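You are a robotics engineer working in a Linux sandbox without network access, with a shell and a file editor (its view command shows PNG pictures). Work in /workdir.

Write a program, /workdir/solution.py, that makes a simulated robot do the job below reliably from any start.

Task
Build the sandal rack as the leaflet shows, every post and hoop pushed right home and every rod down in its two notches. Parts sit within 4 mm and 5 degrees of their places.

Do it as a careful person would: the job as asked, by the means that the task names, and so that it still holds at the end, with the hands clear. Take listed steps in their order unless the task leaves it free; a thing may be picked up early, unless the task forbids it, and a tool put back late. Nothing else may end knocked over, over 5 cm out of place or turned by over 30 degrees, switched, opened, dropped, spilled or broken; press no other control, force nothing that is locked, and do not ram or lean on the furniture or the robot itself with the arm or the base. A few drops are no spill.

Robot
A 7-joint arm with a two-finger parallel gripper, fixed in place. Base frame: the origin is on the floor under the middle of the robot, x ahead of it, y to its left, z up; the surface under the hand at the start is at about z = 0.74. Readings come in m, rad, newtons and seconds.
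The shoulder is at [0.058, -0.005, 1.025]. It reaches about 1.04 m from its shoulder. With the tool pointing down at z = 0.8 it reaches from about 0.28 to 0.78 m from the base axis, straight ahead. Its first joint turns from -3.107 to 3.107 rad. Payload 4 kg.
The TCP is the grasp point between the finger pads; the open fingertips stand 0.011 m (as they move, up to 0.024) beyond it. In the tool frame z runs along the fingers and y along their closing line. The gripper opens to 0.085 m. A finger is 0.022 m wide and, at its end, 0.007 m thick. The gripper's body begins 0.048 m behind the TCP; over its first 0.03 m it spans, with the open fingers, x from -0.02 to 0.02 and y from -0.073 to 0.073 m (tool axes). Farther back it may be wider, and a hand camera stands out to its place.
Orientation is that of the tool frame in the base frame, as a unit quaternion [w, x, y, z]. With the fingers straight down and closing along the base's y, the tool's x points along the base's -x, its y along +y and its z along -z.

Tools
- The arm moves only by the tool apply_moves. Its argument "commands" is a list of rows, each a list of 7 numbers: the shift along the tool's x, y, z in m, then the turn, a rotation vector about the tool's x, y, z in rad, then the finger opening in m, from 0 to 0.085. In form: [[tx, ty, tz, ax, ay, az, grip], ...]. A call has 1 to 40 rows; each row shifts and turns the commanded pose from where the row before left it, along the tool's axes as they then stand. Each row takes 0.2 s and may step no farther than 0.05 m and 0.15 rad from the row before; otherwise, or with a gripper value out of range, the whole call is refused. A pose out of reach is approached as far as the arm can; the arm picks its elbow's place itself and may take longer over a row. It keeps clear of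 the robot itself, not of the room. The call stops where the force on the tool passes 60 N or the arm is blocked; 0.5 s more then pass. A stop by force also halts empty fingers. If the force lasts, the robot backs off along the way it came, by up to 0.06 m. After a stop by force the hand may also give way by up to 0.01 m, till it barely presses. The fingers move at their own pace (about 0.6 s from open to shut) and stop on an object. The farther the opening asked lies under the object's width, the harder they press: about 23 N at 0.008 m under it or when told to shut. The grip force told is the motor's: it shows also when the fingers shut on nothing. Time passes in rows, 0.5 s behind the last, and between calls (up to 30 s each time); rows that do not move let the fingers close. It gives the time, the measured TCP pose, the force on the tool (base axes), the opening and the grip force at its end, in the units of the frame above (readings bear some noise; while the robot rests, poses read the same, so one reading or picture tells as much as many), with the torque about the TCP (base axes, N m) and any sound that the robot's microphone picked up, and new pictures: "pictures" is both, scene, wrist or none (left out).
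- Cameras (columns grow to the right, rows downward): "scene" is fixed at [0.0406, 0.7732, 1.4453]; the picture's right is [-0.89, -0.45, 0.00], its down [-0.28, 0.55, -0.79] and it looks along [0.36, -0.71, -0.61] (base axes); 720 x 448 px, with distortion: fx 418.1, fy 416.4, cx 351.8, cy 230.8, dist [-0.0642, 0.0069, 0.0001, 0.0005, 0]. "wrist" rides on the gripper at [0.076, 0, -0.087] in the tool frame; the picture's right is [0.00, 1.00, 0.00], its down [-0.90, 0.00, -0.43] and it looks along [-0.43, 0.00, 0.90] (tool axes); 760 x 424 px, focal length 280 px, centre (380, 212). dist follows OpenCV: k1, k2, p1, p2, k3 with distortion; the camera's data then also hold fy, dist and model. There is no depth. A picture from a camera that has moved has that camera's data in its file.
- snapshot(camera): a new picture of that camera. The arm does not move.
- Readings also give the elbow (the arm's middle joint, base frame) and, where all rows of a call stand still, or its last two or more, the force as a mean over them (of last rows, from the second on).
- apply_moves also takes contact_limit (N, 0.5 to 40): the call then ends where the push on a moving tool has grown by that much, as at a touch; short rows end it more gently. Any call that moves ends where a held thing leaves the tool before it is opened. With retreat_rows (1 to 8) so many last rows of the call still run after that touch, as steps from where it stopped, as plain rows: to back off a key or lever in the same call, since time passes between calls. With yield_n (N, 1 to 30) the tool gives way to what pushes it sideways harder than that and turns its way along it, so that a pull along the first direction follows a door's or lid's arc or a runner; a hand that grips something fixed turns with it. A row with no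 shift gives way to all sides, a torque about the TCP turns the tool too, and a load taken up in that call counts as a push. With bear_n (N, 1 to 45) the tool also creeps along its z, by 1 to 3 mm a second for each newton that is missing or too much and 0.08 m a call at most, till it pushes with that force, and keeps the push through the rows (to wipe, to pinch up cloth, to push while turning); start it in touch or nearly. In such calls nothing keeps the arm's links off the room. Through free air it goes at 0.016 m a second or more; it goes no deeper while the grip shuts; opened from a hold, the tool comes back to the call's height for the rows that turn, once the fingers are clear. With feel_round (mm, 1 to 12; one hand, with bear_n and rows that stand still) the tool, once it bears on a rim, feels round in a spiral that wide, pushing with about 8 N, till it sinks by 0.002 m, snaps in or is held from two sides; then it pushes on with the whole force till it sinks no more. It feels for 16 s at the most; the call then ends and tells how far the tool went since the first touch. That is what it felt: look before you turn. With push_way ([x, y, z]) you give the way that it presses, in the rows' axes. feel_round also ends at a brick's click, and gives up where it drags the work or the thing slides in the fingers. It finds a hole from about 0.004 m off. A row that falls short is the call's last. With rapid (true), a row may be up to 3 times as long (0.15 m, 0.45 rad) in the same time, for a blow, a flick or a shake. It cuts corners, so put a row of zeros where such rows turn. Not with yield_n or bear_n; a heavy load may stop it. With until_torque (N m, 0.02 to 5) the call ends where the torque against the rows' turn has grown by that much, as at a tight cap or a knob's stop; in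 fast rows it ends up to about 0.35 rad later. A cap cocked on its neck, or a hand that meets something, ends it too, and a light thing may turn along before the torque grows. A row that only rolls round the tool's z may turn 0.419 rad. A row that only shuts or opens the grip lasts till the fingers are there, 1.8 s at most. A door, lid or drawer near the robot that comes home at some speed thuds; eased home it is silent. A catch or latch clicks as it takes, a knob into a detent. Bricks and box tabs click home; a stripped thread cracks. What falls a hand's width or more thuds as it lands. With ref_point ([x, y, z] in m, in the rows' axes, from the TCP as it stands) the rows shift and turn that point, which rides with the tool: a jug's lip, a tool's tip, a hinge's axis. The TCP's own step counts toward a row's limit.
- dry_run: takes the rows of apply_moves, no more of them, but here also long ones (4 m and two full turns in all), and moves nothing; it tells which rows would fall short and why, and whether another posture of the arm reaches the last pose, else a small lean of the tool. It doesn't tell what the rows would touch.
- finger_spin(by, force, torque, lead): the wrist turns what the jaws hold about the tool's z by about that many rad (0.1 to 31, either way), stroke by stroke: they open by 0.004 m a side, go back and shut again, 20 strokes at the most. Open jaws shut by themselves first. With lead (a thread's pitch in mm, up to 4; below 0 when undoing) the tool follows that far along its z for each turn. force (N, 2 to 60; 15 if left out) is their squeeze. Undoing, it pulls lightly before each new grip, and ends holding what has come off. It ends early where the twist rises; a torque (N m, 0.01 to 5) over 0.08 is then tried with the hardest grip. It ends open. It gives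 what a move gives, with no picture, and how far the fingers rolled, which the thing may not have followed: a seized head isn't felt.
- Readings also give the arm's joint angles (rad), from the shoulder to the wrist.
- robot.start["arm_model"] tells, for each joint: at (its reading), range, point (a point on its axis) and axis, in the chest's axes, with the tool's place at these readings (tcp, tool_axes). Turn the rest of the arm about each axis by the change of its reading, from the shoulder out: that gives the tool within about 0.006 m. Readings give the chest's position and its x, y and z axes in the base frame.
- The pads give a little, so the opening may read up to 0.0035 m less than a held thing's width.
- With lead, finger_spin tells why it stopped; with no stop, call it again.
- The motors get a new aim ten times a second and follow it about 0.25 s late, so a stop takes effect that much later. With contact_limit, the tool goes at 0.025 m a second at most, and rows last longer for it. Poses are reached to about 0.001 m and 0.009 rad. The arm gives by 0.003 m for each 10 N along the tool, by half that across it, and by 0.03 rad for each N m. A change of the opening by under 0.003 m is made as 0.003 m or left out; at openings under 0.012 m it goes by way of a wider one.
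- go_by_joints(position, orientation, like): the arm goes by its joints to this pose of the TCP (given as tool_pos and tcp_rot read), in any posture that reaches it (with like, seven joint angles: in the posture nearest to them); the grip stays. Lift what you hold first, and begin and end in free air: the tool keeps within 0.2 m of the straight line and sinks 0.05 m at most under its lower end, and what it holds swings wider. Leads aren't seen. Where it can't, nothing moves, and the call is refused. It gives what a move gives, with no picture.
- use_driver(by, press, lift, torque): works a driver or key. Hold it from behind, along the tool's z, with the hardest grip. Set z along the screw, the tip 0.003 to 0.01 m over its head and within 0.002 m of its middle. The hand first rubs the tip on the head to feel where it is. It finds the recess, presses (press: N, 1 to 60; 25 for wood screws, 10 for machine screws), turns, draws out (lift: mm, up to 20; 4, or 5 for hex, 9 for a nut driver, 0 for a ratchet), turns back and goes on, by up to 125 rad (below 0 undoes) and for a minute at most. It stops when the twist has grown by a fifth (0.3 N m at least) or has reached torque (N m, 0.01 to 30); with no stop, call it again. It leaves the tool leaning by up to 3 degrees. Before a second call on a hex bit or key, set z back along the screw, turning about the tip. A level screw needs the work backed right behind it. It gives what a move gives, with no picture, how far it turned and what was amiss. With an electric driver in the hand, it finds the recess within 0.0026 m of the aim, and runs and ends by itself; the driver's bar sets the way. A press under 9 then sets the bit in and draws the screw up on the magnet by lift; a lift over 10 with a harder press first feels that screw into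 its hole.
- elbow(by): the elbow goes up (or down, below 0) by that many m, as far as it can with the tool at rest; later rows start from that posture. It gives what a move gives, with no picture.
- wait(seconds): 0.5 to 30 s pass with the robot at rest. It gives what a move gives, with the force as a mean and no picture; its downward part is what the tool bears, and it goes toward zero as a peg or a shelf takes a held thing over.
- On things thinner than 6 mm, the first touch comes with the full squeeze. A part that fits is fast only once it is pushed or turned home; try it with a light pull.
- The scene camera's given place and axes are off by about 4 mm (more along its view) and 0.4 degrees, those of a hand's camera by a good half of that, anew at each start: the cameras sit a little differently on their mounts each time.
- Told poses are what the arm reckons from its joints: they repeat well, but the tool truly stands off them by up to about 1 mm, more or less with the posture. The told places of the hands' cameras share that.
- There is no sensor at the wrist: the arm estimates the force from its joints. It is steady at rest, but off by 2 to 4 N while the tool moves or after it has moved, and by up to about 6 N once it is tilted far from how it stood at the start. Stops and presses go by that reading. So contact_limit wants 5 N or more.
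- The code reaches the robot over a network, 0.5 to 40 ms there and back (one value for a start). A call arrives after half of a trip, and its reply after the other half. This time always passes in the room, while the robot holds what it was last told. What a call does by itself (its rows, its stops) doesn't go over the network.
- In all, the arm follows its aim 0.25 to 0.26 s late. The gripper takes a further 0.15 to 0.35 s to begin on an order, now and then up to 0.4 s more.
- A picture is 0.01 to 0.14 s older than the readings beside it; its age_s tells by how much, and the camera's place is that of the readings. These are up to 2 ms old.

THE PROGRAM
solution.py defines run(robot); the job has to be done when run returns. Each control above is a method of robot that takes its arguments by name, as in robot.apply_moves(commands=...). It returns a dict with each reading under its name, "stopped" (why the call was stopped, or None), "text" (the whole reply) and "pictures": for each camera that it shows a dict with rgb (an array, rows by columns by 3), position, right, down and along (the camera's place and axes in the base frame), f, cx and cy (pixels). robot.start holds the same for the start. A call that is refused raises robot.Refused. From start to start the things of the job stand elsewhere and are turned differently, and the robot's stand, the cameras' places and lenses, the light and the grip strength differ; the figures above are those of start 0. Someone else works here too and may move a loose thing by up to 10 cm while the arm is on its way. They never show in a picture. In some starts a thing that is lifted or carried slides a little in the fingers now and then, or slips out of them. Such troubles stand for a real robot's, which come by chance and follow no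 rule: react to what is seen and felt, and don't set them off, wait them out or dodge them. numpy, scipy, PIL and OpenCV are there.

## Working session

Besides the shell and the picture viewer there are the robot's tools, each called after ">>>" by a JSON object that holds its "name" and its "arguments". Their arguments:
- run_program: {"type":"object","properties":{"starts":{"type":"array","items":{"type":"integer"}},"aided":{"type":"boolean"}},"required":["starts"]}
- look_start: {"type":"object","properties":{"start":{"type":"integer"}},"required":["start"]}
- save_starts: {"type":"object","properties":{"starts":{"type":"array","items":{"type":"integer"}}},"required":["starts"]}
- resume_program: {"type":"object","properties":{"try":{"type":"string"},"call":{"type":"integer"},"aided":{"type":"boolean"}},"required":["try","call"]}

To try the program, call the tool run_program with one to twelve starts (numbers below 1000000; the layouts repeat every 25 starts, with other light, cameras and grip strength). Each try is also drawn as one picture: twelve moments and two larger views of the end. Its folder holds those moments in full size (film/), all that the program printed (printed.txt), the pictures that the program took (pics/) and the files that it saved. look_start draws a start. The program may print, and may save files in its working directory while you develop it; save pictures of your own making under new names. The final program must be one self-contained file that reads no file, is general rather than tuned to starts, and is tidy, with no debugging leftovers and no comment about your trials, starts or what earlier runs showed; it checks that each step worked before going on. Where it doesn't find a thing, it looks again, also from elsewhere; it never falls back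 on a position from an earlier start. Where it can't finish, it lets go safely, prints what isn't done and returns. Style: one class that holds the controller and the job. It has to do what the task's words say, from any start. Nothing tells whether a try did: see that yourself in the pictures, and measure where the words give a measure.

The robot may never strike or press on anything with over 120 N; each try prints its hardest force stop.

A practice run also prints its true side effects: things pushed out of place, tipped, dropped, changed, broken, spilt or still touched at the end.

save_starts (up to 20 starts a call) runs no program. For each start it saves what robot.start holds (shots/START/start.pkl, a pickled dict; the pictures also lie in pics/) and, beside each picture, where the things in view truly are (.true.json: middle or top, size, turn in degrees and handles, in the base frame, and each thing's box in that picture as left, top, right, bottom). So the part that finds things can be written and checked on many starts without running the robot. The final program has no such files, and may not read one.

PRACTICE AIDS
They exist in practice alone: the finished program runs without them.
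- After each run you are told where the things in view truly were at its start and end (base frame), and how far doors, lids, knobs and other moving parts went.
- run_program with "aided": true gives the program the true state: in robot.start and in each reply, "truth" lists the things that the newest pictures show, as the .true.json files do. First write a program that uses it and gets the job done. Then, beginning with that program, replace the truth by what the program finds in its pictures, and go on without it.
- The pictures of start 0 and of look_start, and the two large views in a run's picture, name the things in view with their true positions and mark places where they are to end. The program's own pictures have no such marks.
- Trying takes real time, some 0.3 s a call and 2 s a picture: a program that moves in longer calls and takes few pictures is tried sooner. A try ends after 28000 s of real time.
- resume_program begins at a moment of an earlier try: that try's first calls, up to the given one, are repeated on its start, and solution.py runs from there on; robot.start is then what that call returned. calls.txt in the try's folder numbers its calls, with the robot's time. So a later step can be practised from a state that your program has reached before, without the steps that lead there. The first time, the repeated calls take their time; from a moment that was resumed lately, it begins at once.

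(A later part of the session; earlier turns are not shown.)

```bash
cd /workdir; cat src/e_plan.py
```

```text
    # ---------------------------------------------------------------- choosing grasps

    def obstacles(self, but=None):
        """Points on all things, and under the high ones too, since the hand comes from above."""
        clouds = [moved(thing.pose, KIT[thing.kind].skin) for thing in self.things if thing is not but]
        cloud = np.vstack(clouds + [self.table * Z])
        under = np.vstack([cloud[k::7] - 0.04 * k * Z for k in range(1, 8)])
        return np.vstack([cloud, under[under[:, 2] > self.table]])

    def skyline(self, place=0 * X, radius=np.inf):
        cloud = self.obstacles()
        return cloud[norm((cloud - place)[:, :2], axis=1) < radius, 2].max(initial=self.table + 0.13)

    @staticmethod
    def strain(T, lift):
        """How awkward it is for the arm to reach a tool pose and to rise from it; infinite if it can't."""
        reach = [norm(wrist_of(T) + height * Z) for height in (0, lift)]
        if min(reach) < NEAREST or max(reach) > FARTHEST or T[2, 2] > -0.45:
            return np.inf
        twist, bend, roll = posture(T)[1]
        if abs(twist) > 1.7 or not 0.2 < bend < MOST_BEND - 1.5 * lift or abs(roll) > 2.6:
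            return np.inf
        margins = np.array(((max(reach) - 0.68) / 0.05, (0.3 - min(reach)) / 0.06, (0.5 - bend) / 0.2))
        return 6 * (1 + T[2, 2]) + 0.1 * roll ** 2 + twist ** 2 + (np.maximum(margins, 0) ** 2).sum()

    def crowding(self, T, gap, cloud):
        """A cost for how near the hand and the arm come to anything; infinite if they would touch it."""
        boxes = hand_boxes(gap)
        if (moved(T, corners(boxes))[:, 1:] < (self.bench.pose[1, 3] + WALL, self.table + 0.0015)).any():
            return np.inf
        local = moved(inv(T), cloud)
        near = ((local > boxes.min((0, 1)) - 0.015) & (local < boxes.max((0, 1)) + 0.015)).all(1)
        room = distances(local[near], boxes).min(initial=1)
        joints, high = (0 * Z, posture(T)[0], wrist_of(T)), cloud[cloud[:, 2] > self.table + 0.1] - SHOULDER
        for a, b in zip(joints, joints[1:]):
            share = np.clip((high - a) @ (b - a) / norm(b - a) ** 2, 0, 1)
            room = min(room, (norm(high - a - np.outer(share, b - a), axis=1).min(initial=1) - 0.06) / 3)
        return np.inf if room < 0.0015 else max(0.015 / room - 1, 0)

    def stroke(self, T, shift, gap, cloud):
        """The cost of the worst place on a straight move of the hand."""
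        poses = [pose(step) @ T for step in np.linspace(0 * X, shift, 8)]
        return max(self.strain(tool, 0.07) + self.crowding(tool, gap, cloud) for tool in poses)

    def placing(self, slots, grip, gap, cloud, bound=np.inf):
        """The best of all ways to set a held part in one of the slots: cost, and its pose on the base.

        A hand that leans over its camera sees little of the slot, which adds to the cost.
        """
        best = (bound, None)
        for slot in slots:
            options = []
            for twin in KIT[slot.kind].twins if slot.cost < best[0] else ():
                tool = self.base.pose @ slot.place @ twin @ inv(grip)
                cost = slot.cost + self.strain(tool, slot.depth + 0.04) + 10 * max(-tool[2, 0] - 0.35, 0)
                options.append((cost, slot.place @ twin, tool))
            for cost, place, tool in sorted(options, key=itemgetter(0)):
                if cost < best[0]:
                    best = min(best, (cost + self.crowding(tool, gap, cloud), place), key=itemgetter(0))
        return best

    def can_slide(self, part, shift):
        """Whether a part could be shifted in a straight line without running into anything."""
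        core, others = moved(part.pose, KIT[part.kind].core), [thing for thing in self.things if thing is not part]
        room = np.array([np.min(self.gaps(core + step, others), 1) for step in np.linspace(0 * X, shift, 15)])
        return (room >= np.minimum(0.7 * room[0], 0.012)).all()

    def way_out(self, part):
        """The lengthwise shift that gets a part out from under any rod or rail; None if there is none."""
        bars = [moved(t.pose, KIT[t.kind].core) for t in self.things if t.kind in ("rod", "rail") and t is not part]
        for length in (0, 0.04, -0.04, 0.08, -0.08, 0.13, -0.13):
            shift = np.clip(length * part.pose[:3, 0], (-1, -1, 0), (1, 1, 0.03))
            ways = np.vstack(bars + [0 * Z])[:, None] - moved(part.pose, KIT[part.kind].core) - shift
            covered = ((norm(ways[..., :2], axis=2) < 0.016 + abs(length) / 5) & (ways[..., 2] > 0.008)).any()
            if not covered and (not length or self.can_slide(part, shift)):
                return pose(shift)
        return None

    def misgiving(self, T):
        """A cost for a grasp that is like one that has missed before."""
        marks = (0.02 * Z, 0.1 * (X - Z))
        return sum(3 * np.exp(-norm(moved(T - other, marks), axis=1) / (0.015, 0.05)).sum() for other in self.missed)

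    def plan_grasp(self, parts, slots, bound, interim):
        """Of all grasps on these parts, the easiest one both to take and to bring to one of the slots."""
        options = []
        for part in parts:
            cloud, draw = self.obstacles(but=part), self.way_out(part)
            for twin, grasp in product(KIT[part.kind].twins, KIT[part.kind].grasps):
                if draw is not None and (interim or not grasp.rough):
                    tool = part.pose @ twin @ grasp.tool
                    cost = grasp.cost + part.failures + self.strain(tool, 0.14) + 100 * norm(draw[:3, 3])
                    options.append(Record(cost=cost, part=part, twin=twin, grasp=grasp, tool=tool, draw=draw,
                                          cloud=cloud, spots=interim and slots))
        best, least = Record(cost=bound, part=None), min(slot.cost for slot in slots) + 2 * interim
        for plan in sorted(options, key=attrgetter("cost")):
            if plan.cost + least >= best.cost:
                break
            grip, gap = plan.grasp.grip, plan.grasp.opening
            plan.cost += self.crowding(plan.tool, gap, plan.cloud) + self.misgiving(plan.tool)
            if plan.draw[:3, 3].any():
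                plan.cost += self.stroke(plan.tool, plan.draw[:3, 3], gap, plan.cloud)
            if plan.cost + least < best.cost:
                cost, place = self.placing(slots, grip, gap, plan.cloud, best.cost - plan.cost)
                if place is not None:
                    best, plan.cost = plan, plan.cost + cost
        return best

    def free_spots(self, kind):
        """Slots in which a part could rest on the bare table, or a rod in the cradle, with room round it."""
        others = KDTree(np.vstack([self.obstacles(but=self.bench), moved(self.bench.pose, skin(LEAFLET))])[:, :2])
        spots, rests = CRADLE, KIT[kind].rests + [RAIL_ON_END] * (kind == "rail")
        if kind != "rod":
            spots = [pose((x, y, 0), yaw * Z) @ self.random.choice(rests)
                     for x, y, yaw in self.random.uniform(*BARE_TOP, (3000, 3))]
        spots = self.bench.pose @ spots
        room = np.minimum([others.query(moved(T, KIT[kind].core)[:, :2])[0].min() for T in spots], 0.08)
        return [Record(kind=kind, pose=spots[k], place=inv(self.base.pose) @ spots[k], depth=0.03, failures=0,
                       cost=5.4 - 30 * room[k]) for k in np.argsort(-room.clip(0, 0.045))[:100] if room[k] > 0.025]

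    def plan(self, parts, slot, at_once=True):
        """Plans to fit a part at once or, where that is too awkward, first to lay it down in a better way.

        A part that has fallen over may have to be laid down twice: to turn it, and to stand it up.
        """
        goals = [slot]
        best = self.plan_grasp(parts if at_once else [], goals, np.inf, False)
        for again, bearable in enumerate((9, 22)):
            spots = self.free_spots(slot.kind) if parts and best.cost > bearable else []
            if not spots:
                break
            for spot in spots:
                spot.cost += self.plan_grasp([spot], goals, best.cost, again).cost
            goals = sorted(spots, key=attrgetter("cost"))
            best = min(best, self.plan_grasp(parts, goals, best.cost, True), key=attrgetter("cost"))
        return best if best.part else None

    def plans_to_free(self, part, slot):
        """Plans to take the uppermost parts off the rack, if the rack is what keeps the hand from a part."""
        fitted, everything = [other.part for other in self.slots], self.things
        self.things = [thing for thing in everything if all(thing is not other for other in fitted)]
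        would_help, self.things = self.plan([part], slot), everything
        layers = ([top for top in self.top_tier() if top.kind == kind] for kind in ("hoop", "rod", "post", "rail"))
        uppermost = next(filter(None, layers), []) if would_help else []
        for other in sorted(uppermost, key=lambda other: norm((other.part.pose - part.pose)[:2, 3])):
            if other.tries < 3:
                yield self.plan([other.part], other, at_once=False)

    def plans(self, slot):
        """What could be done next, the most urgent first.

        What has fallen into the rack comes out. Then goes what lies close to the rack, before that grows higher.
        """
        def within(margin, part):
            return (abs((inv(self.base.pose) @ part.pose)[:2, 3]) - margin < (0.19, 0.115)).all()

        for part in self.loose():
            if within(0, part) and part.failures < 6:
                own = self.next_slot(part.kind)
                yield self.plan([part], own, at_once=own is slot)
                yield from self.plans_to_free(part, own)
        parts = self.loose(slot.kind)
        yield self.plan([part for part in parts if within(0.07, part) and part.failures < 2], slot)
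        yield self.plan(parts, slot)
```

```bash
cd /workdir; cat src/f_job.py src/z_tail.py
```

```text
    # ---------------------------------------------------------------- taking a part

    @staticmethod
    def backed_off(tool, way):
        """A pose upward from a grasp, along the faces of the pads."""
        return pose(way * unit(Z - tool[2, 1] * tool[:3, 1])) @ tool

    def take(self, slot):
        """Picks up a part for the slot, or moves one that lies awkwardly to a better place."""
        plan = next(filter(None, self.plans(slot)), None)
        if not plan:
            raise RuntimeError(f"no {slot.kind} lay where it could be taken")
        part, self.grasp, self.jaws = plan.part, plan.grasp, plan.grasp.opening
        part.pose = part.pose @ plan.twin
        part.failures += 1
        self.missed.append(plan.tool)
        view = self.travel(self.backed_off(part.pose @ self.grasp.tool, 0.07))
        if not self.still_there(part):
            raise RuntimeError(f"a {part.kind} is not where it was")
        part.pose = self.fit(part, part.views + [view, view]).pose
        self.close_on(part)
        self.missed.pop()
        if plan.draw[:3, 3].any():
            self.probe(plan.draw @ self.tool, 8, 0.004)
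        self.lift()
        if plan.spots:
            self.lay_down(plan.spots)

    def still_there(self, part):
        """Whether the last picture agrees with where a part was seen before."""
        seen = self.recognise(part, [self.view], tuple(np.array(KIT[part.kind].play) / 3))
        gone = seen.share < 0.55 - 0.1 * min(part.failures, 3) and seen.evidence < -10
        return not gone and norm((seen.pose - part.pose)[:2, 3]) < 0.005

    def close_on(self, part):
        """Lowers the fingers round a part and shuts them; backs away if they don't get it."""
        target = part.pose @ self.grasp.tool
        if self.grasp.opening < self.grasp.width + 0.01:
            self.settle(self.backed_off(target, 0.03), [tip_reach(self.gap) * Z])
        if self.probe(target, 8, 0.005, look=True) and self.still_there(part):
            if self.stopped:
                self.move([raised(self.tool, 0.003)])
            self.set_jaws(0)
            if self.gap > self.grasp.width - 0.004:
                part.grip, self.held = inv(self.tool) @ part.pose, part
                return self.forget(part)
            self.set_jaws(self.grasp.opening)
        self.move(self.line(self.backed_off(self.tool, 0.06), 0.015))
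        raise RuntimeError(f"the fingers did not get round a {part.kind}")

    def lift(self):
        """Lifts the held part a little, and puts it down again if it doesn't sit well in the fingers."""
        part = self.held
        self.probe(raised(self.tool, 0.04), 30, 0.005, look=True)
        square = self.square_up()
        self.measure_grip([self.view])
        match = self.fit(part, [self.view], (0, 0.001, 0, 0.007, 0, 0))
        if not self.grasp.rough and (not square or match.share < 0.5 - 0.1 * part.failures):
            self.probe(raised(self.tool, -0.04), 8, 0.005)
            self.let_go()
            raise RuntimeError(f"a {part.kind} sat askew in the fingers")
        part.grip = match.pose
        self.measure_swing()

    def square_up(self):
        """If the opening shows that the flat pads have centred and straightened the held part, takes that in."""
        if abs(self.gap - self.grasp.width) > 0.0035:
            return False
        part, frame = self.held, self.held.grip @ self.grasp.frame
        axis, middle = frame[:3, 0], frame[:3, 3]
        straight = axis * (1, 0, 1)
        if part.kind == "rail":
            axis = frame[:3, abs(frame[1, :3]).argmax()]
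            straight = axis * Y
        part.grip = pose(middle * (1, 0, 1), swing(axis, straight)) @ pose(-middle) @ part.grip
        return True

    def measure_grip(self, views, least=0.003):
        """Finds whether the held part has shifted by at least so much: a rail slides or swings, a hoop slides or rolls.

        Chrome parts mirror too much of what is round them for this; their slide is found by touch.
        """
        part, feet = self.held, KIT[self.held.kind].feet
        if part.kind not in PLASTIC:
            return

        def shift(match):
            return norm((moved(match.pose, feet) - moved(part.grip, feet)) * (1, 1.5, 1), axis=1).max()

        play = KIT[part.kind].wobble
        matches = [self.fit(part, views, tuple(np.minimum(play, (0.0003, 0.0003, 0.0005, 0.003, 0.004, 0.002))))]
        for slide, turn in product((-0.008, 0, 0.008, 0.016, 0.024), KIT[part.kind].turns):
            start = pose(-slide * self.tool[2, :3] * (1, 0, 1), turn) @ part.grip
            matches.append(self.fit(part, views, play, start))
        best = max(matches, key=lambda match: match.share - min(17 * shift(match), 0.12))
        if best.share > 0.5 and shift(best) > least:
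            part.grip = best.pose
            self.square_up()

    def measure_swing(self):
        """Finds from its lower end how far a held post has swung between the pads; its slide must be known."""
        if self.held.kind == "post":
            match = self.fit(self.held, [self.view], (0, 0.0005, 0, 0.005, 0.015, 0), form=KIT["post end"])
            if match.share > 0.55:
                self.held.grip = match.pose

    def let_go(self):
        part, self.held = self.held, None
        part.pose = self.tool @ part.grip
        self.things.append(part)
        self.set_jaws(self.grasp.opening)
        if self.grasp.rough:
            self.probe(self.tool @ pose(-0.03 * Z), 8, 0.005)
        self.probe(self.backed_off(self.tool, 0.06), 20, 0.015, look=True)
        return part

    def lay_down(self, spots):
        """Sets the held part down on the handiest of the spots, and looks how it has come to rest."""
        part, rest = self.held, self.base.pose @ self.place_among(spots)
        self.travel(raised(rest @ inv(part.grip), 0.07))
        self.square_up()
        self.measure_grip([self.view])
        self.settle(raised(rest @ inv(part.grip), 0.03), moved(part.grip, KIT[part.kind].feet))
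        self.probe(raised(self.tool, -0.045), 5, 0.003)
        self.let_go()
        part.views = self.look_at(part.pose[:3, 3], 0.07)
        part.pose, part.failures = self.fit(part, part.views).pose, 0

    def lay_aside(self):
        self.lay_down(self.free_spots(self.held.kind))

    def place_among(self, slots):
        _, place = self.placing(slots, self.held.grip, self.grasp.opening, self.obstacles())
        if place is None:
            raise RuntimeError(f"a {self.held.kind} can't be set down the way it is held")
        return place

    # ---------------------------------------------------------------- fitting a part

    def errors(self, slot, T, points):
        """How far points of a part at pose T are from where they belong."""
        return moved(T, points) - moved(self.base.pose @ slot.place, points)

    def heights(self, slot):
        """How far the feet of the held part are above their seats."""
        return self.errors(slot, self.tool @ self.held.grip, KIT[slot.kind].feet)[:, 2]

    def tool_over(self, slot, height, offset=0 * X):
        x, y, turn = slot.sway + offset
        return self.base.pose @ pose((x, y, height)) @ slot.place @ pose(turn=turn * Z) @ inv(self.held.grip)

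    def line_up(self, slot, least=0.003):
        """Brings the held part over its slot; measures both from where it hides little, and on the way down."""
        slot.place = self.place_among([slot])
        above = self.tool_over(slot, slot.depth + 0.045)
        views = [self.travel(pose(above[:3, :3] @ outlook * (1, 1, 0)) @ above) for outlook in OUTLOOKS[slot.kind]]
        self.measure_grip(views, least)
        self.measure_rack(views)
        self.move(self.line(self.tool_over(slot, slot.depth + 0.04), 0.015))
        self.probe(self.tool_over(slot, slot.depth + 0.012), 6, 0.004, look=True)
        self.measure_rack(views + [self.view])
        if slot.kind == "hoop":
            self.measure_sway(slot, views)

    def measure_sway(self, slot, views):
        """The top rails have some play along the rods: finds how far the one under a hoop's slot is off."""
        rails = [other.part for other in self.top_tier() if other.kind == "rail"]
        rail = min(rails, key=lambda rail: norm((rail.pose - self.tool)[:3, 3]))
        match = self.fit(rail, views, (0.001, 0.002, 0.001, 0.003, 0.003, 0.01))
        shift = (inv(self.base.pose) @ (match.pose - rail.pose))[:2, 3]
        slot.sway = np.r_[shift, rotvec(inv(rail.pose) @ match.pose)[2]] * (match.share > 0.5)

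    def peck(self, slot, offset):
        """One try at the way in; tells whether the part got to its seat. A rod is only laid in, the rest is pushed."""
        entry = 0.008 if slot.kind == "hoop" else 0.004
        self.settle(self.tool_over(slot, slot.depth + 0.003, offset), moved(self.held.grip, KIT[slot.kind].feet))
        self.probe(raised(self.tool, -0.003 - 2 * entry), 5)
        if self.heights(slot).max() > slot.depth - entry:
            return False
        seat = raised(self.tool, -self.heights(slot).mean())
        self.probe(raised(seat, 0 if slot.kind == "rod" else -0.008), 12, 0.003, look=slot.kind in PLASTIC)
        borne = self.stopped or self.tool[2, 3] > seat[2, 3] - 0.0055
        self.measure_grip([self.view])
        return borne and self.heights(slot).max() < 0.35 * slot.depth

    def feel_rim(self, slot):
        """Sets the held part lightly on the rim beside its slot, to learn how far down it hangs and to level it."""
        self.probe(raised(self.tool, slot.depth + 0.004), 20, 0.005)
        self.move(self.line(self.tool_over(slot, self.heights(slot).mean(), 0.012 * Y), 0.006))
        if self.probe(self.tool_over(slot, slot.depth - 0.025, 0.012 * Y), 5):
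            raise RuntimeError(f"no rim was felt under a {slot.kind}")
        sag = self.heights(slot).mean() - slot.depth
        self.held.grip = inv(self.tool) @ raised(self.tool @ self.held.grip, -sag)

    def insert(self, slot):
        """Feels for the way into the slot, at places ever farther from where it was seen."""
        for count, offset in enumerate(PECKS[slot.kind]):
            if self.peck(slot, offset):
                return
            if count % 7 == 0 or slot.kind == "hoop":
                self.feel_rim(slot)
            clear = raised(self.tool, 0.008 + max(slot.depth - self.heights(slot).min(), 0))
            if slot.kind in PLASTIC:
                self.probe(raised(clear, 0.012), 20, 0.005)
                self.line_up(slot, least=0)
            else:
                self.probe(clear, 20, 0.005, look=True)
                self.measure_swing()
                self.measure_rack([self.view])
        raise RuntimeError(f"a {slot.kind} would not go in")

    def inspect(self, slot, part):
        """Measures a fitted part from two sides; gives how far it is aside and how far it stands proud."""
        tops, first = KIT[part.kind].tops, self.view
        radius, bearing, height = to_polar(pose(moved(self.base.pose @ slot.place, tops).mean(0)) @ DOWN)[:3]
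        spin = to_polar(self.tool)[5]
        part.views = [first, self.travel(from_polar(radius, bearing, height + 0.1, spin=spin - np.sign(spin) * PI / 2))]
        self.measure_rack(part.views)
        starts = [raised(self.base.pose @ slot.place, share * slot.depth) for share in (0, 0.5, 1)]
        match = max((self.fit(part, part.views, start=start) for start in starts),
                    key=lambda m: m.evidence - 3 * norm(self.errors(slot, m.pose, tops).mean(0)) / MM)
        if match.share < 0.5:
            return np.inf, np.inf
        part.pose = match.pose
        errors = self.errors(slot, part.pose, tops)
        return norm(errors[:, :2].mean(0)), errors[:, 2].max()

    def press(self, part, hand):
        """Pushes on the top of a part with the shut fingertips, the hand turned as given."""
        self.jaws = 0
        fingertip = moved(hand, (-0.007 * np.clip(20 * hand[2, 0], -1, 1), 0, tip_reach(0)))
        for top in moved(part.pose, KIT[part.kind].tops):
            touch = pose(top - fingertip) @ hand
            self.travel(raised(touch, 0.01))
            self.probe(raised(touch, -0.03), 35)
            self.send(self.line(raised(self.tool, 0.07), 0.015))
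        self.set_jaws(self.grasp.opening, look=True)

    def fill(self, slot):
        """Fits the held part and checks it. One that sits wrong counts as loose, and is taken again."""
        self.line_up(slot)
        self.insert(slot)
        if slot.sway.any():
            upright = self.tool_over(slot, 0, -slot.sway) @ inv(self.tool_over(slot, 0))
            self.probe(raised(upright @ self.tool, 0.002), 8)
        hand = self.tool
        part = self.let_go()
        aside, proud = self.inspect(slot, part)
        if proud > 0.003 and aside < 0.004 and part.kind != "rod":
            self.press(part, hand)
            aside, proud = self.inspect(slot, part)
        slot.sure = max(aside, proud) < (0.008 if part.kind == "rod" else 0.0038)
        slot.tries += 1
        if not slot.sure and slot.tries < 3:
            raise RuntimeError(f"a {part.kind} does not sit right")
        slot.part = part

    # ---------------------------------------------------------------- the job

    def build(self):
        """Fills slot after slot. At the start, after a setback and at the end it looks at everything anew."""
        setbacks, known = 0, False
        for _ in range(4 * len(self.slots)):
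            try:
                if not self.base or setbacks > 1 or abs(self.twist) > 0.9:
                    self.unfold()
                if self.held:
                    self.grasp.cost += 2
                    self.lay_aside()
                if not known:
                    self.take_stock()
                slot = self.next_slot()
                if not slot:
                    return
                self.take(slot)
                if self.held:
                    self.fill(slot)
                setbacks, known = 0, bool(self.next_slot())
            except (RuntimeError, self.robot.Refused) as trouble:
                print(f"Setback: {trouble}.")
                setbacks, known = setbacks + 1, False
                if setbacks > 6:
                    return

    def finish(self):
        """Leaves the hand empty and clear of everything, and tells what is not done."""
        for step in (self.lay_aside, self.set_down, self.rise):
            try:
                if self.held or step == self.rise:
                    step()
            except (RuntimeError, self.robot.Refused) as trouble:
                print(f"Setback: {trouble}.")
        for slot in self.slots:
            if not slot.part or not slot.sure:
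                print(f"Not {'confirmed' if slot.part else 'done'}: a {slot.kind} of step {slot.step}.")
        if all(slot.part and slot.sure for slot in self.slots):
            print("The rack is built.")

    def set_down(self):
        """Lowers the held part onto whatever is under it."""
        self.probe(raised(self.tool, self.table - self.tool[2, 3]), 6, 0.004)
        self.let_go()


def run(robot):
    builder = RackBuilder(robot)
    try:
        builder.build()
    finally:
        builder.finish()
```

```bash
cd /workdir; cat src/c_see.py src/d_find.py
```

```text
    # ---------------------------------------------------------------- measuring in pictures

    def camera(self, view):
        return view.told @ self.mount

    @staticmethod
    def pixels(view, points):
        """Where points of the camera's own frame lie in its picture."""
        return points[..., :2] / np.maximum(points[..., 2:], 1e-4) * view.f + view.centre

    @staticmethod
    def behind(boxes, eye, points):
        """Which points have one of the boxes between them and the eye."""
        ray = (points - eye)[:, None]
        ray = np.where(abs(ray) < 1e-9, 1e-9, ray)
        a, b = (boxes[:, 0] - eye) / ray, (boxes[:, 1] - eye) / ray
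        enter, leave = np.minimum(a, b).max(2), np.maximum(a, b).min(2)
        return ((enter < leave) & (enter < 1) & (enter > 0)).any(1)

    def silhouette(self, form, eye, up):
        """Edge points of a shape as seen from the eye: place, outward normal and colour of each.

        Of a chrome shaft that lies level, only the bright stripe along its top shows from afar.
        """
        edges, cones = [], []
        for (points, colour), (low, high) in zip(form.solids, form.bounds):
            nearest = np.clip(eye, low, high) - eye + 1e-9
            axis = unit(nearest)
            side = unit(np.cross(axis, (0.31, 0.57, 0.76)))
            rays = points - eye
            flat = rays @ np.c_[side, np.cross(axis, side)] / np.maximum(rays @ axis, 1e-4)[:, None]
            loop = cv2.convexHull((flat * 1000).astype(np.float32), returnPoints=False)[:, 0]
            corner = rays[np.r_[loop, loop[0]]]
            normals = unit(np.cross(corner[:-1], corner[1:]))
            normals *= -np.sign(normals @ rays.mean(0))[:, None]
            run = np.r_[0, np.cumsum(norm(np.diff(corner, axis=0), axis=1))]
            at = np.arange(0.0005, run[-1], min(form.spacing * max(norm(nearest), 0.08), run[-1] / 40))
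            k = np.searchsorted(run, at) - 1
            places = eye + corner[k] + unit(corner[k + 1] - corner[k]) * (at - run[k])[:, None]
            if colour == SHEEN and abs(up[0]) < 0.5 and norm(nearest) > form.afar:
                places = places + high[1] * (up - normals[k]) / 2
            elif colour == SHEEN:
                colour = CHROME
            edges.append(np.stack([places, normals[k], np.tile(colour, (len(k), 1))], 1))
            cones.append(normals)
        owner = np.repeat(np.arange(len(edges)), [len(e) for e in edges])
        edges = np.vstack(edges)
        outside = edges[:, 0] + 0.001 * edges[:, 1]
        keep = np.ones(len(edges), bool)
        for k, (_, colour) in enumerate(form.solids):
            covered = (((outside - eye) @ cones[k].T).max(1) < 0) & (owner != k)
            alike = (edges[:, 2] == colour).all(1)
            if not alike.all():
                covered &= alike | self.behind(form.bounds[k:k + 1], eye, outside)
            keep &= ~covered
        place, out, face, colour = form.marks.transpose(1, 0, 2)
        normals = unit(np.cross(np.cross(face, out), place - eye))
        normals *= np.sign((normals * out).sum(1))[:, None]
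        facing = (unit(eye - place) * face).sum(1) > 0.25
        return np.vstack([edges[keep], np.stack([place, normals, colour], 1)[facing]])

    def edge_profiles(self, part, T, view, width, form=None):
        """For each visible edge point of a part at pose T: how strong an edge lies how far off it."""
        camera, form = self.camera(view), form or KIT[part.kind]
        to_camera = inv(camera) @ T
        rough = self.pixels(view, moved(to_camera, form.skin[::3]))
        if not ((rough > 0) & (rough < view.size)).all(1).any():
            return None
        edges = self.silhouette(form, inv(to_camera)[:3, 3], T[2, :3])
        spots = self.pixels(view, moved(to_camera, edges[:, 0]))
        edges = edges[((spots > 3) & (spots < view.size - 4)).all(1)]
        world = moved(T, edges[:, 0] + 0.001 * edges[:, 1])
        hidden = np.zeros(len(edges), bool)
        covers = [(view.tool, hand_boxes(view.gap)[:-3])]
        covers += [(other.pose, KIT[other.kind].boxes) for other in self.things
                   if other is not part and other is not view.held]
        if view.held and view.held is not part:
            covers.append((view.tool @ view.held.grip, KIT[view.held.kind].boxes))
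        for where, boxes in covers:
            back = inv(where)
            hidden |= self.behind(boxes, moved(back, camera[:3, 3]), moved(back, world))
        place, normal, colour = edges[~hidden].transpose(1, 0, 2)
        if not len(place):
            return None
        seen, across = moved(to_camera, place), (normal @ to_camera[:3, :3].T)[:, :2]
        spots, way = self.pixels(view, seen), unit(across)
        grid = spots[:, None] + np.arange(-2 * width - 1, 2 * width + 2)[:, None] / 2 * way[:, None]
        left, right = (cv2.remap(view.image, (grid + way[:, None, ::-1] * (i, -i) * 0.7).astype(np.float32), None,
                                 cv2.INTER_CUBIC, borderMode=cv2.BORDER_REPLICATE) for i in BOTH)
        tones = (left + right) / 2
        fall, slant = tones[:, :-2] - tones[:, 2:], (left - right)[:, 1:-1]
        tinted = (fall @ colour[:, :, None] - abs(slant @ colour[:, :, None]))[..., 0]
        strength = np.where(colour.any(1)[:, None], tinted, norm(fall, axis=2) - norm(slant, axis=2))
        strength = np.maximum(strength, 0) / (cv2.blur(tones[:, 1:-1].mean(2), (25, 1)) + 0.25 * view.level)
        gain = normal * (view.f / seen[:, 2] / norm(across, axis=1))[:, None]
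        return Record(place=place, gain=gain, strength=strength.astype(np.float32), spots=spots, way=way,
                      hidden=hidden.sum())

    @staticmethod
    def nearest_edges(strength):
        """Offset in pixels of the best edge near the middle of each profile, and its weight."""
        middle = strength.shape[1] // 2
        inner, rows = strength[:, 1:-1], np.arange(len(strength))
        peaks = inner * ((inner >= strength[:, :-2]) & (inner > strength[:, 2:]))
        k = (peaks * np.exp(-((np.arange(1, 2 * middle) - middle) / 4.0) ** 2)).argmax(1)
        a, b, c = (strength[rows, k + i] for i in range(3))
        offset = (k + 1 - middle + np.clip(0.5 * (a - c) / np.minimum(a - 2 * b + c, -1e-9), -1, 1)) / 2
        return offset, np.clip((peaks[rows, k] - 0.015) / 0.06, 0, 1)

    def fit(self, part, views, play=None, start=None, riders=(), form=None):
        """Moves a part's model onto its edges in the views.

        play is how far it may be off along and about its own axes. For the held part, the pose and the
        play are in the tool frame. riders are slots whose parts move with it and lend it their edges.
        Gives the pose, the number and the share of edge points found, and as evidence the hits less the misses.
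        """
        held = part is self.held
        first = start if start is not None else part.grip if held else part.pose
        frame = np.eye(4) if held else first
        members = [(part, np.eye(4))] + [(slot.part, slot.place) for slot in riders]
        play, x, T = np.array(play or KIT[part.kind].play), np.zeros(6), first
        for width in (30, 10, 3, 3, 3):
            slope, strength, hidden = [], [], 0
            for (member, place), view in product(members, views):
                edges = self.edge_profiles(member, view.tool @ T if held else T @ place, view, width, form)
                if edges:
                    local = inv(frame) @ T @ place
                    gain = edges.gain @ local[:3, :3].T
                    slope.append(np.c_[gain, np.cross(moved(local, edges.place), gain)] * play)
                    strength.append(edges.strength)
                    hidden += edges.hidden
            if sum(map(len, slope)) < 20:
                return Record(pose=first, hits=0, share=0.0, evidence=0)
            slope, strength = np.vstack(slope), np.vstack(strength)
            if width > 3:
                x = x + self.search(slope, strength, x, width / 30)
            else:
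                offset, weight = self.nearest_edges(strength)
                change = np.zeros(6)
                for _ in range(4):
                    w = weight / (1 + ((offset - slope @ change) / 0.6) ** 2) ** 2
                    change = np.linalg.solve(slope.T * w @ slope + np.eye(6), slope.T * w @ offset - x)
                x = x + change
                hits = np.sum((weight > 0.15) & (abs(offset - slope @ change) < 1.3))
            T = frame @ pose((x * play)[:3], (x * play)[3:]) @ inv(frame) @ first
        if not held:
            lowest = min(moved(T, points)[:, 2].min() for points, _ in KIT[part.kind].solids)
            T = raised(T, max(self.table - lowest, 0))
        return Record(pose=T, hits=hits, share=hits / (len(slope) + 0.15 * hidden), evidence=2 * hits - len(slope))

    def recognise(self, thing, views, play=None):
        """Fits a loose thing. Lying chrome may show by its stripe or as a whole: the best match counts."""
        form, match = KIT[thing.kind], self.fit(thing, views, play)
        for afar in (0, np.inf):
            if form.solids[0][1] == SHEEN and abs(thing.pose[2, 0]) < 0.5 and 0.2 < match.share < 0.7:
                other = self.fit(thing, views, play, form=Record(**{**vars(form), "afar": afar}))
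                match = max(match, other, key=attrgetter("share"))
        return match

    def search(self, slope, strength, x, scale):
        """Annealed random search for the change of pose that puts most edge points on edges."""
        pick = self.random.permutation(len(slope))[:500]
        slope, merit = slope[pick].astype(np.float32), strength[pick] ** 2
        merit = merit / (merit + 0.06 ** 2)
        merit[:, [0, -1]] = 0
        length, rows = merit.shape[1], np.arange(len(merit))
        typical = np.percentile(norm(slope, axis=1), 80)
        best = np.zeros((1, 6))
        for size in scale * 0.5 ** np.arange(5):
            soft = cv2.GaussianBlur(merit, (0, 1), float(np.clip(0.4 * size * typical, 1, 6)))
            tries = best[self.random.integers(len(best), size=900)] + self.random.normal(size=(900, 6)) * size
            tries = np.vstack([best, tries])
            index = np.clip(2 * tries.astype(np.float32) @ slope.T + length / 2, 0, length - 1).astype(np.int32)
            score = soft[rows, index].mean(1) - 0.002 * ((tries + x) ** 2).sum(1)
            best = tries[np.argsort(-score)[:12]]
        return best[0]

    def sighting(self, thing, view, lowest):
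        """The edge points of a thing, from a height up, that a view shows clearly, and where it shows them."""
        match = self.fit(thing, [view], (0.003, 0.003, 0.003, 0.005, 0.005, 0.01))
        edges = self.edge_profiles(thing, match.pose, view, 3)
        if not edges or match.share < 0.5:
            return np.zeros((0, 3)), np.zeros((0, 2)), np.zeros((0, 2))
        offset, weight = self.nearest_edges(edges.strength)
        clear = (weight > 0.5) & (abs(offset) < 1) & (edges.place[:, 2] > lowest)
        return edges.place[clear], (edges.spots + offset[:, None] * edges.way)[clear], edges.way[clear]

    def solve_mount(self, views):
        """Finds how the camera really sits on the hand, from the pads and from the sockets seen from all round.

        The arm is a little off in each posture, so each view gets a small shift of its own.
        """
        sockets = [self.sighting(self.base, view, 0.03) for view in views]
        pads = [self.sighting(Record(kind="open pads", pose=view.tool), view, -1) for view in views]
        if sum(len(place) > 50 for place, _, _ in sockets) < 4:
            return False
        spread = np.r_[[0.004] * 6, 1, 1, 0.01, 0.002, 0.002, 1, [0.0006] * 3 * len(views)]

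        def misfit(x):
            mount, T, errors = pose(x[:3], x[3:6]), self.base.pose @ pose(x[6:9], x[9:12]), []
            for view, shift, *sightings in zip(views, x[12:].reshape(-1, 3), sockets, pads):
                for where, (place, spots, way) in zip((pose(shift) @ T, view.tool), sightings):
                    expected = self.pixels(view, moved(inv(view.told @ mount) @ where, place))
                    errors.append(((expected - spots) * way).sum(1))
            errors = np.concatenate(errors)
            return np.r_[errors / (1 + errors ** 2) ** 0.25, 2 * x / spread]

        result = least_squares(misfit, 0 * spread, x_scale="jac")
        if np.percentile(abs(result.fun), 85) > 0.8:
            return False
        x = result.x
        self.mount, self.base.pose = pose(x[:3], x[3:6]), self.base.pose @ pose(x[6:9], (0, 0, x[11]))
        self.table = self.base.pose[2, 3]
        return True

    # ---------------------------------------------------------------- finding things

    def cue(self, view, colour, without=()):
        """How teal, dark or shiny each pixel is; and its weight, which is nil on the hand and on the given parts."""
        red, green, blue = view.image.transpose(2, 0, 1)
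        if colour == TEAL:
            value = ((green - red) / (green + red + 0.1 * view.level) - 0.04) / 0.1
        elif colour == DARK:
            value = np.minimum(0.2 - (red - blue) / (red + blue + 1), 1 - red / np.percentile(red, 75)) / 0.1
        else:
            value = cv2.morphologyEx(np.log(blue + 0.1 * view.level), cv2.MORPH_TOPHAT, np.ones((25, 25))) / 0.5
        weight = np.outer(*(np.hanning(n) ** 0.5 for n in view.size[::-1])).astype(np.float32)
        for where, boxes in [(view.tool, hand_boxes(view.gap)[:-3])] + [(p.pose, KIT[p.kind].boxes) for p in without]:
            for spots in self.pixels(view, moved(inv(self.camera(view)) @ where, corners(boxes))).reshape(-1, 8, 2):
                cv2.fillConvexPoly(weight, cv2.convexHull(np.clip(spots, -5000, 5000).astype(np.int32)), 0)
        return np.dstack([np.clip(value, 0, 1) * weight, weight])

    def chart(self, views, cues, height):
        """The views' cues laid onto a level plane, as a map from above."""
        total = 0
        for view, cue in zip(views, cues):
            back = inv(self.camera(view))
            lens = np.array([(view.f, 0, view.centre[0]), (0, view.f, view.centre[1]), (0, 0, 1)])
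            warp = lens @ np.c_[back[:3, :2] * CELL, moved(back, (*CHART_CORNER, height))]
            total = total + cv2.warpPerspective(cue, warp, CHART_SIZE, flags=cv2.INTER_LINEAR | cv2.WARP_INVERSE_MAP)
        return total[..., 0] / (total[..., 1] + 0.1)

    def guesses(self, kind, views):
        """Poses at which the map from above resembles the top of a part, the likeliest first."""
        colour = KIT[kind].solids[0][1]
        cues, found = [self.cue(view, colour) for view in views], []
        for rest in KIT[kind].rests + [POST_ON_STAND] * (kind == "post"):
            solids = [moved(rest, points) for points, own in KIT[kind].solids if own == colour]
            top = max(points[:, 2].max() for points in solids)
            tops = [points[points[:, 2] > top - 0.009, :2] / CELL for points in solids]
            chart = self.chart(views, cues, self.table + top - 0.002)
            radius = int(norm(np.vstack(tops), axis=1).max()) + 8
            best, heading = np.zeros_like(chart), np.zeros_like(chart)
            for yaw in np.arange(0, PI, 3 / (radius - 8)):
                inside = np.zeros((2 * radius + 1,) * 2, np.float32)
                for outline in filter(len, tops):
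                    turned = (outline @ pose(turn=(0, 0, yaw))[:2, :2].T + radius) * 16
                    cv2.fillConvexPoly(inside, cv2.convexHull(turned.round().astype(np.int32)), 1, shift=4)
                around = cv2.dilate(inside, np.ones((11, 11))) - cv2.dilate(inside, np.ones((3, 3)))
                score = cv2.filter2D(chart, -1, inside / inside.sum() - around / around.sum())
                heading[score > best] = yaw
                best = np.maximum(best, score)
            for row, column in np.argwhere((best > 0.2) & (best == cv2.dilate(best, np.ones((11, 11))))):
                place = (*(CHART_CORNER + CELL * np.array((column, row))), self.table)
                found.append((best[row, column], pose(place, (0, 0, heading[row, column])) @ rest))
        return [T for _, T in sorted(found, key=lambda item: -item[0])]

    def rummage(self, kind, views, place):
        """Poses in any position round a place that suit a part, for one that has fallen onto other things."""
        form, cell = KIT[kind], 2 * CELL
        cues = [self.cue(view, form.solids[0][1], self.parts()) for view in views]
        low = np.maximum((place[:2] - 0.33 - CHART_CORNER) / CELL, 0).astype(int)
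        origin, (column, row) = np.r_[CHART_CORNER + CELL * low, self.table], low
        layers = [self.chart(views, cues, height)[row:row + 330:2, column:column + 330:2].T
                  for height in np.arange(self.table, self.skyline() + 0.06, cell)]
        ridges = [np.maximum(layer - gaussian_filter(layer, 3), 0) for layer in layers]
        volume = np.pad(np.dstack(ridges)[1:-1, 1:-1, 1:-1], 1)

        def scores(field, turns, middles):
            cells = (turns.as_matrix() @ form.core.T + (middles - origin)[:, :, None]) / cell
            return map_coordinates(field, cells.transpose(1, 0, 2), order=1, cval=-0.2).mean(1)

        odds, count, best = volume.ravel().astype(float) ** 4 + 1e-12, 150000, np.arange(300)
        anchors = np.unravel_index(self.random.choice(odds.size, count, p=odds / odds.sum()), volume.shape)
        angles = self.random.uniform(-1, 1, (count, 3)) ** (1, 3, 1) * (PI, PI / 2, PI)
        turns = Rotation.from_euler("xyz", angles)
        middles = origin + cell * np.transpose(anchors) - turns.apply(self.random.choice(form.core, count))
        for size in (0.008, 0.005, 0.003, 0.0015):
            field = gaussian_filter(volume, 0.7 * size / cell)
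            if len(middles) > len(best):
                pick = np.argsort(-scores(field, turns, middles))[best]
                turns, middles = turns[pick], middles[pick]
            for _ in range(8):
                steps, pick = self.random.normal(size=(len(best), 40, 6)) * size, best.repeat(40)
                steps = (steps * np.linspace(0, 1.5, 40)[:, None]).reshape(-1, 6)
                turns = turns[pick] * Rotation.from_rotvec(steps[:, 3:] * (30, 8, 8))
                middles = middles[pick] + turns.apply(steps[:, :3] * (2, 1, 1))
                pick = 40 * best + scores(field, turns, middles).reshape(-1, 40).argmax(1)
                turns, middles = turns[pick], middles[pick]
        found, rolls = [], bool(form.play[3])
        turns = Rotation.from_euler("xyz", turns.as_euler("xyz") * (rolls, 1, 1))
        for k in np.argsort(-scores(field, turns, middles)):
            T = pose(middles[k], turns[k].as_rotvec())
            if all(cdist(moved(T, form.core), moved(other, form.core)).min(1).max() > 0.008 for other in found):
                found.append(T)
        found = [Record(kind=kind, pose=T) for T in found if self.possible(kind, T)]
        play = (0.01, 0.003, 0.003, 0.1 * rolls, *[0.007 / form.core[:, 0].max()] * 2)
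        return [self.recognise(part, views, play).pose for part in found[:24]]

    def perches(self, kind):
        """Poses of a part that has fallen straight into the next slot, or has stuck in its mouth."""
        slot = self.next_slot(kind)
        seat = self.base.pose @ slot.place
        foot = pose(moved(seat, KIT[kind].feet).mean(0))
        leans = [lean for k in range(4) for lean in circle(0, Z, 0.12 * k, 7 * k + 1)[0]]
        return [seat] + [raised(foot @ pose(turn=lean) @ inv(foot) @ seat, 0.8 * slot.depth) for lean in leans]

    @staticmethod
    def gaps(points, things):
        """For each thing, how far the points are from it."""
        return [distances(moved(inv(thing.pose), points), KIT[thing.kind].boxes) for thing in things]

    def outside(self, area, T):
        """How far a pose is outside an area of the bench."""
        place = (inv(self.bench.pose) @ T)[:2, 3]
        return norm(place - np.clip(place, area[0][:2], area[1][:2]))

    def possible(self, kind, T):
        """Whether a thing could be at a pose: on the bench, resting on something, and not where a known part is."""
        if not self.bench:
            return True
        core, surface = moved(T, KIT[kind].core), moved(T, KIT[kind].skin)
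        if self.outside(BENCH_TOP, T) or any(np.median(gap) < 0.006 for gap in self.gaps(core, self.parts())):
            return False
        grounded = surface[:, 2].min() < self.table + 0.025
        return grounded or np.min(self.gaps(surface, self.things)) < 0.015

    def find(self, kind, views, count, poses):
        """Adds up to so many things of a kind, near those of the poses at which its outline fits best.

        If there are too few, the next best match is noted as a place for a closer look.
        The leaflet's foot resembles a lying post, so it takes a better match there.
        """
        def clear(match):
            at_leaflet = self.bench and not self.outside(LEAFLET, match.pose)
            return match.share > KIT[kind].enough + (0.1 if at_leaflet else 0) and match.hits > 80

        rough = [self.recognise(Record(kind=kind, pose=T), views) for T in poses if self.possible(kind, T)]
        matches, found = [self.recognise(Record(kind=kind, pose=m.pose), views) for m in rough if m.share > 0.3], []
        for match in sorted(matches, key=lambda m: -m.share - clear(m)):
            if len(found) == count or not self.possible(kind, match.pose):
                continue
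            if not clear(match):
                new = all(norm(match.pose[:2, 3] - place[:2]) > 0.08 for place in self.lost_at[kind])
                if new and match.share > KIT[kind].enough - 0.08:
                    self.lost_at[kind].append(match.pose[:3, 3])
                break
            found.append(Record(kind=kind, pose=match.pose, views=views, failures=0))
            self.things.append(found[-1])
        return found

    def forget(self, thing):
        self.things = [other for other in self.things if other is not thing]
        for slot in self.slots:
            if slot.part is thing:
                slot.part = None

    def next_slot(self, kind=None):
        return next((slot for slot in self.slots if not slot.part and kind in (None, slot.kind)), None)

    def top_tier(self):
        """The filled slots from the highest rails up."""
        filled = [slot for slot in self.slots if slot.part]
        rails = max((slot.step for slot in filled if slot.kind == "rail"), default=0)
        return [slot for slot in filled if slot.step >= rails]

    def parts(self):
        return [thing for thing in self.things if hasattr(KIT[thing.kind], "grasps")]

    def loose(self, kind=None):
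        return [p for p in self.parts() if kind in (None, p.kind) and all(slot.part is not p for slot in self.slots)]

    def missing(self, kind):
        return KIT[kind].count - sum(thing.kind == kind for thing in self.things)

    def look_round(self):
        """Pictures of the whole table, each time from slightly other places."""
        self.rounds += 1
        shift = np.sin(2.4 * self.rounds)
        height = max(self.table + 0.31, self.skyline() + 0.08)
        self.jaws = OPEN
        stations = SURVEY if to_polar(self.tool)[1] > 0 else SURVEY[::-1]
        return [self.travel(from_polar(radius - 0.03 * abs(shift), bearing + 0.15 * shift, height, 0, -0.44))
                for radius, bearing in stations]

    def look_at(self, place, clearance):
        """Pictures of a place from four sides, with the hand so high over what stands there."""
        radius, bearing = np.clip(to_polar(pose(place) @ DOWN)[:2], (0.33, -PI), (0.6, PI))
        height = self.skyline(from_polar(radius, bearing, 0)[:3, 3], 0.16) + clearance
        return [self.travel(from_polar(radius, bearing, height + lift, spin=spin))
                for spin, lift in ((2.2, 0.03), (0.75, 0), (-0.75, 0), (-2.2, 0.03))]

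    def find_base(self):
        """Finds the base, and on it how the camera sits; gives the pictures of the table."""
        views = self.look_round()
        for guess in self.guesses("base", views)[:2]:
            self.base = Record(kind="base", pose=guess)
            self.base.pose, self.things = self.fit(self.base, views).pose, [self.base]
            near = self.look_at(self.base.pose[:3, 3], 0.06)
            if self.solve_mount(near + views) and self.solve_mount(near + views):
                return views
        self.base, self.things = None, []
        raise RuntimeError("the base was not found")

    def take_stock(self):
        """Looks over the table, keeps what still lies where it lay, and searches for the rest."""
        if self.base:
            views = self.look_round()
            self.measure_rack(views, search=True)
        else:
            views = self.find_base()
        if not self.bench:
            for pattern in self.find("eight posts", views, 1, self.guesses("eight posts", views)[:18]):
                pattern.kind, self.bench = "post stand", Record(kind="rod cradle", pose=pose(pattern.pose[:3, 3]))
                self.things.append(self.bench)
                self.in_stand = [pattern.pose @ pose(MM * c) @ KIT["post"].rests[0] for c in STAND_HOLES]
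                self.find("post", views, 8, self.in_stand)
        if not self.bench:
            raise RuntimeError("the posts were not found")
        for kind in ("hoop", "rail", "rod", "post"):
            self.count_parts(kind, views)

    def count_parts(self, kind, views):
        """Accounts for all parts of a kind, and searches where parts of that kind were lost, each time elsewhere.

        Chrome parts can be hard to see: a doubtful one counts as gone only if one too many lies about.
        """
        gone, unseen, places = [], [], self.lost_at[kind]
        for part in self.loose(kind):
            match = self.recognise(part, views)
            part.pose, part.views = match.pose, views
            if match.share < 0.57:
                gone.append(part)
            elif match.share < 0.7 and part.failures:
                unseen.append(part)
        fitted = [slot.part for slot in (self.slots if kind == "rod" else self.top_tier()) if slot.kind == kind]
        checks = [(self.fit(part, views), part) for part in filter(None, fitted)]
        for match, part in sorted(checks, key=lambda check: -check[0].evidence):
            if match.evidence < -40:
                (gone if kind in PLASTIC and match.share < 0.35 else unseen).append(part)
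        poses = [part.pose for part in gone] + (self.in_stand if kind == "post" else [])
        for part in gone:
            places.append(part.pose[:3, 3])
            self.forget(part)
        count = self.missing(kind) + len(unseen)
        if not count:
            return
        if self.missing(kind) and places:
            places.insert(0, places.pop())
            views = views + self.look_at(places[0], 0.08)
            poses += self.rummage(kind, views, places[0]) + self.perches(kind)
        guesses = [T for T in self.guesses(kind, views) if self.possible(kind, T)]
        for part in self.find(kind, views, count, poses + guesses[:240 if kind == "post" else 35 + 3 * count]):
            if kind == "hoop" and part.pose[2, 2] > 0.9 and part.pose[2, 3] < self.table + 0.08:
                self.things.append(Record(kind="hoop stand", pose=part.pose))
        while self.missing(kind) < 0:
            self.forget(unseen.pop())

    def measure_rack(self, views, search=False):
        """Measures the base and the rails on it, if the views show them. It slides easily, so this is done often."""
        rails = [slot for slot in self.slots if slot.part and slot.kind == "rail"]
        matches = [self.fit(self.base, views, riders=rails)]
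        if matches[0].share < 0.5 and search:
            for guess, flip in product(self.guesses("base", views)[:3], (0, PI)):
                start = guess @ pose(turn=flip * Z)
                if start[:3, 0] @ self.base.pose[:3, 0] > 0:
                    rough = self.fit(self.base, views, (0.01, 0.01, 0, 0, 0, 0.05), start, rails)
                    matches.append(self.fit(self.base, views, start=rough.pose, riders=rails))
        match = max(matches, key=lambda m: m.share)
        if match.share > 0.35:
            self.base.pose = match.pose
        elif match.evidence < -60:
            raise RuntimeError("the base is not where it was")
        for slot in self.slots:
            if slot.part:
                slot.part.pose = self.base.pose @ slot.place
```

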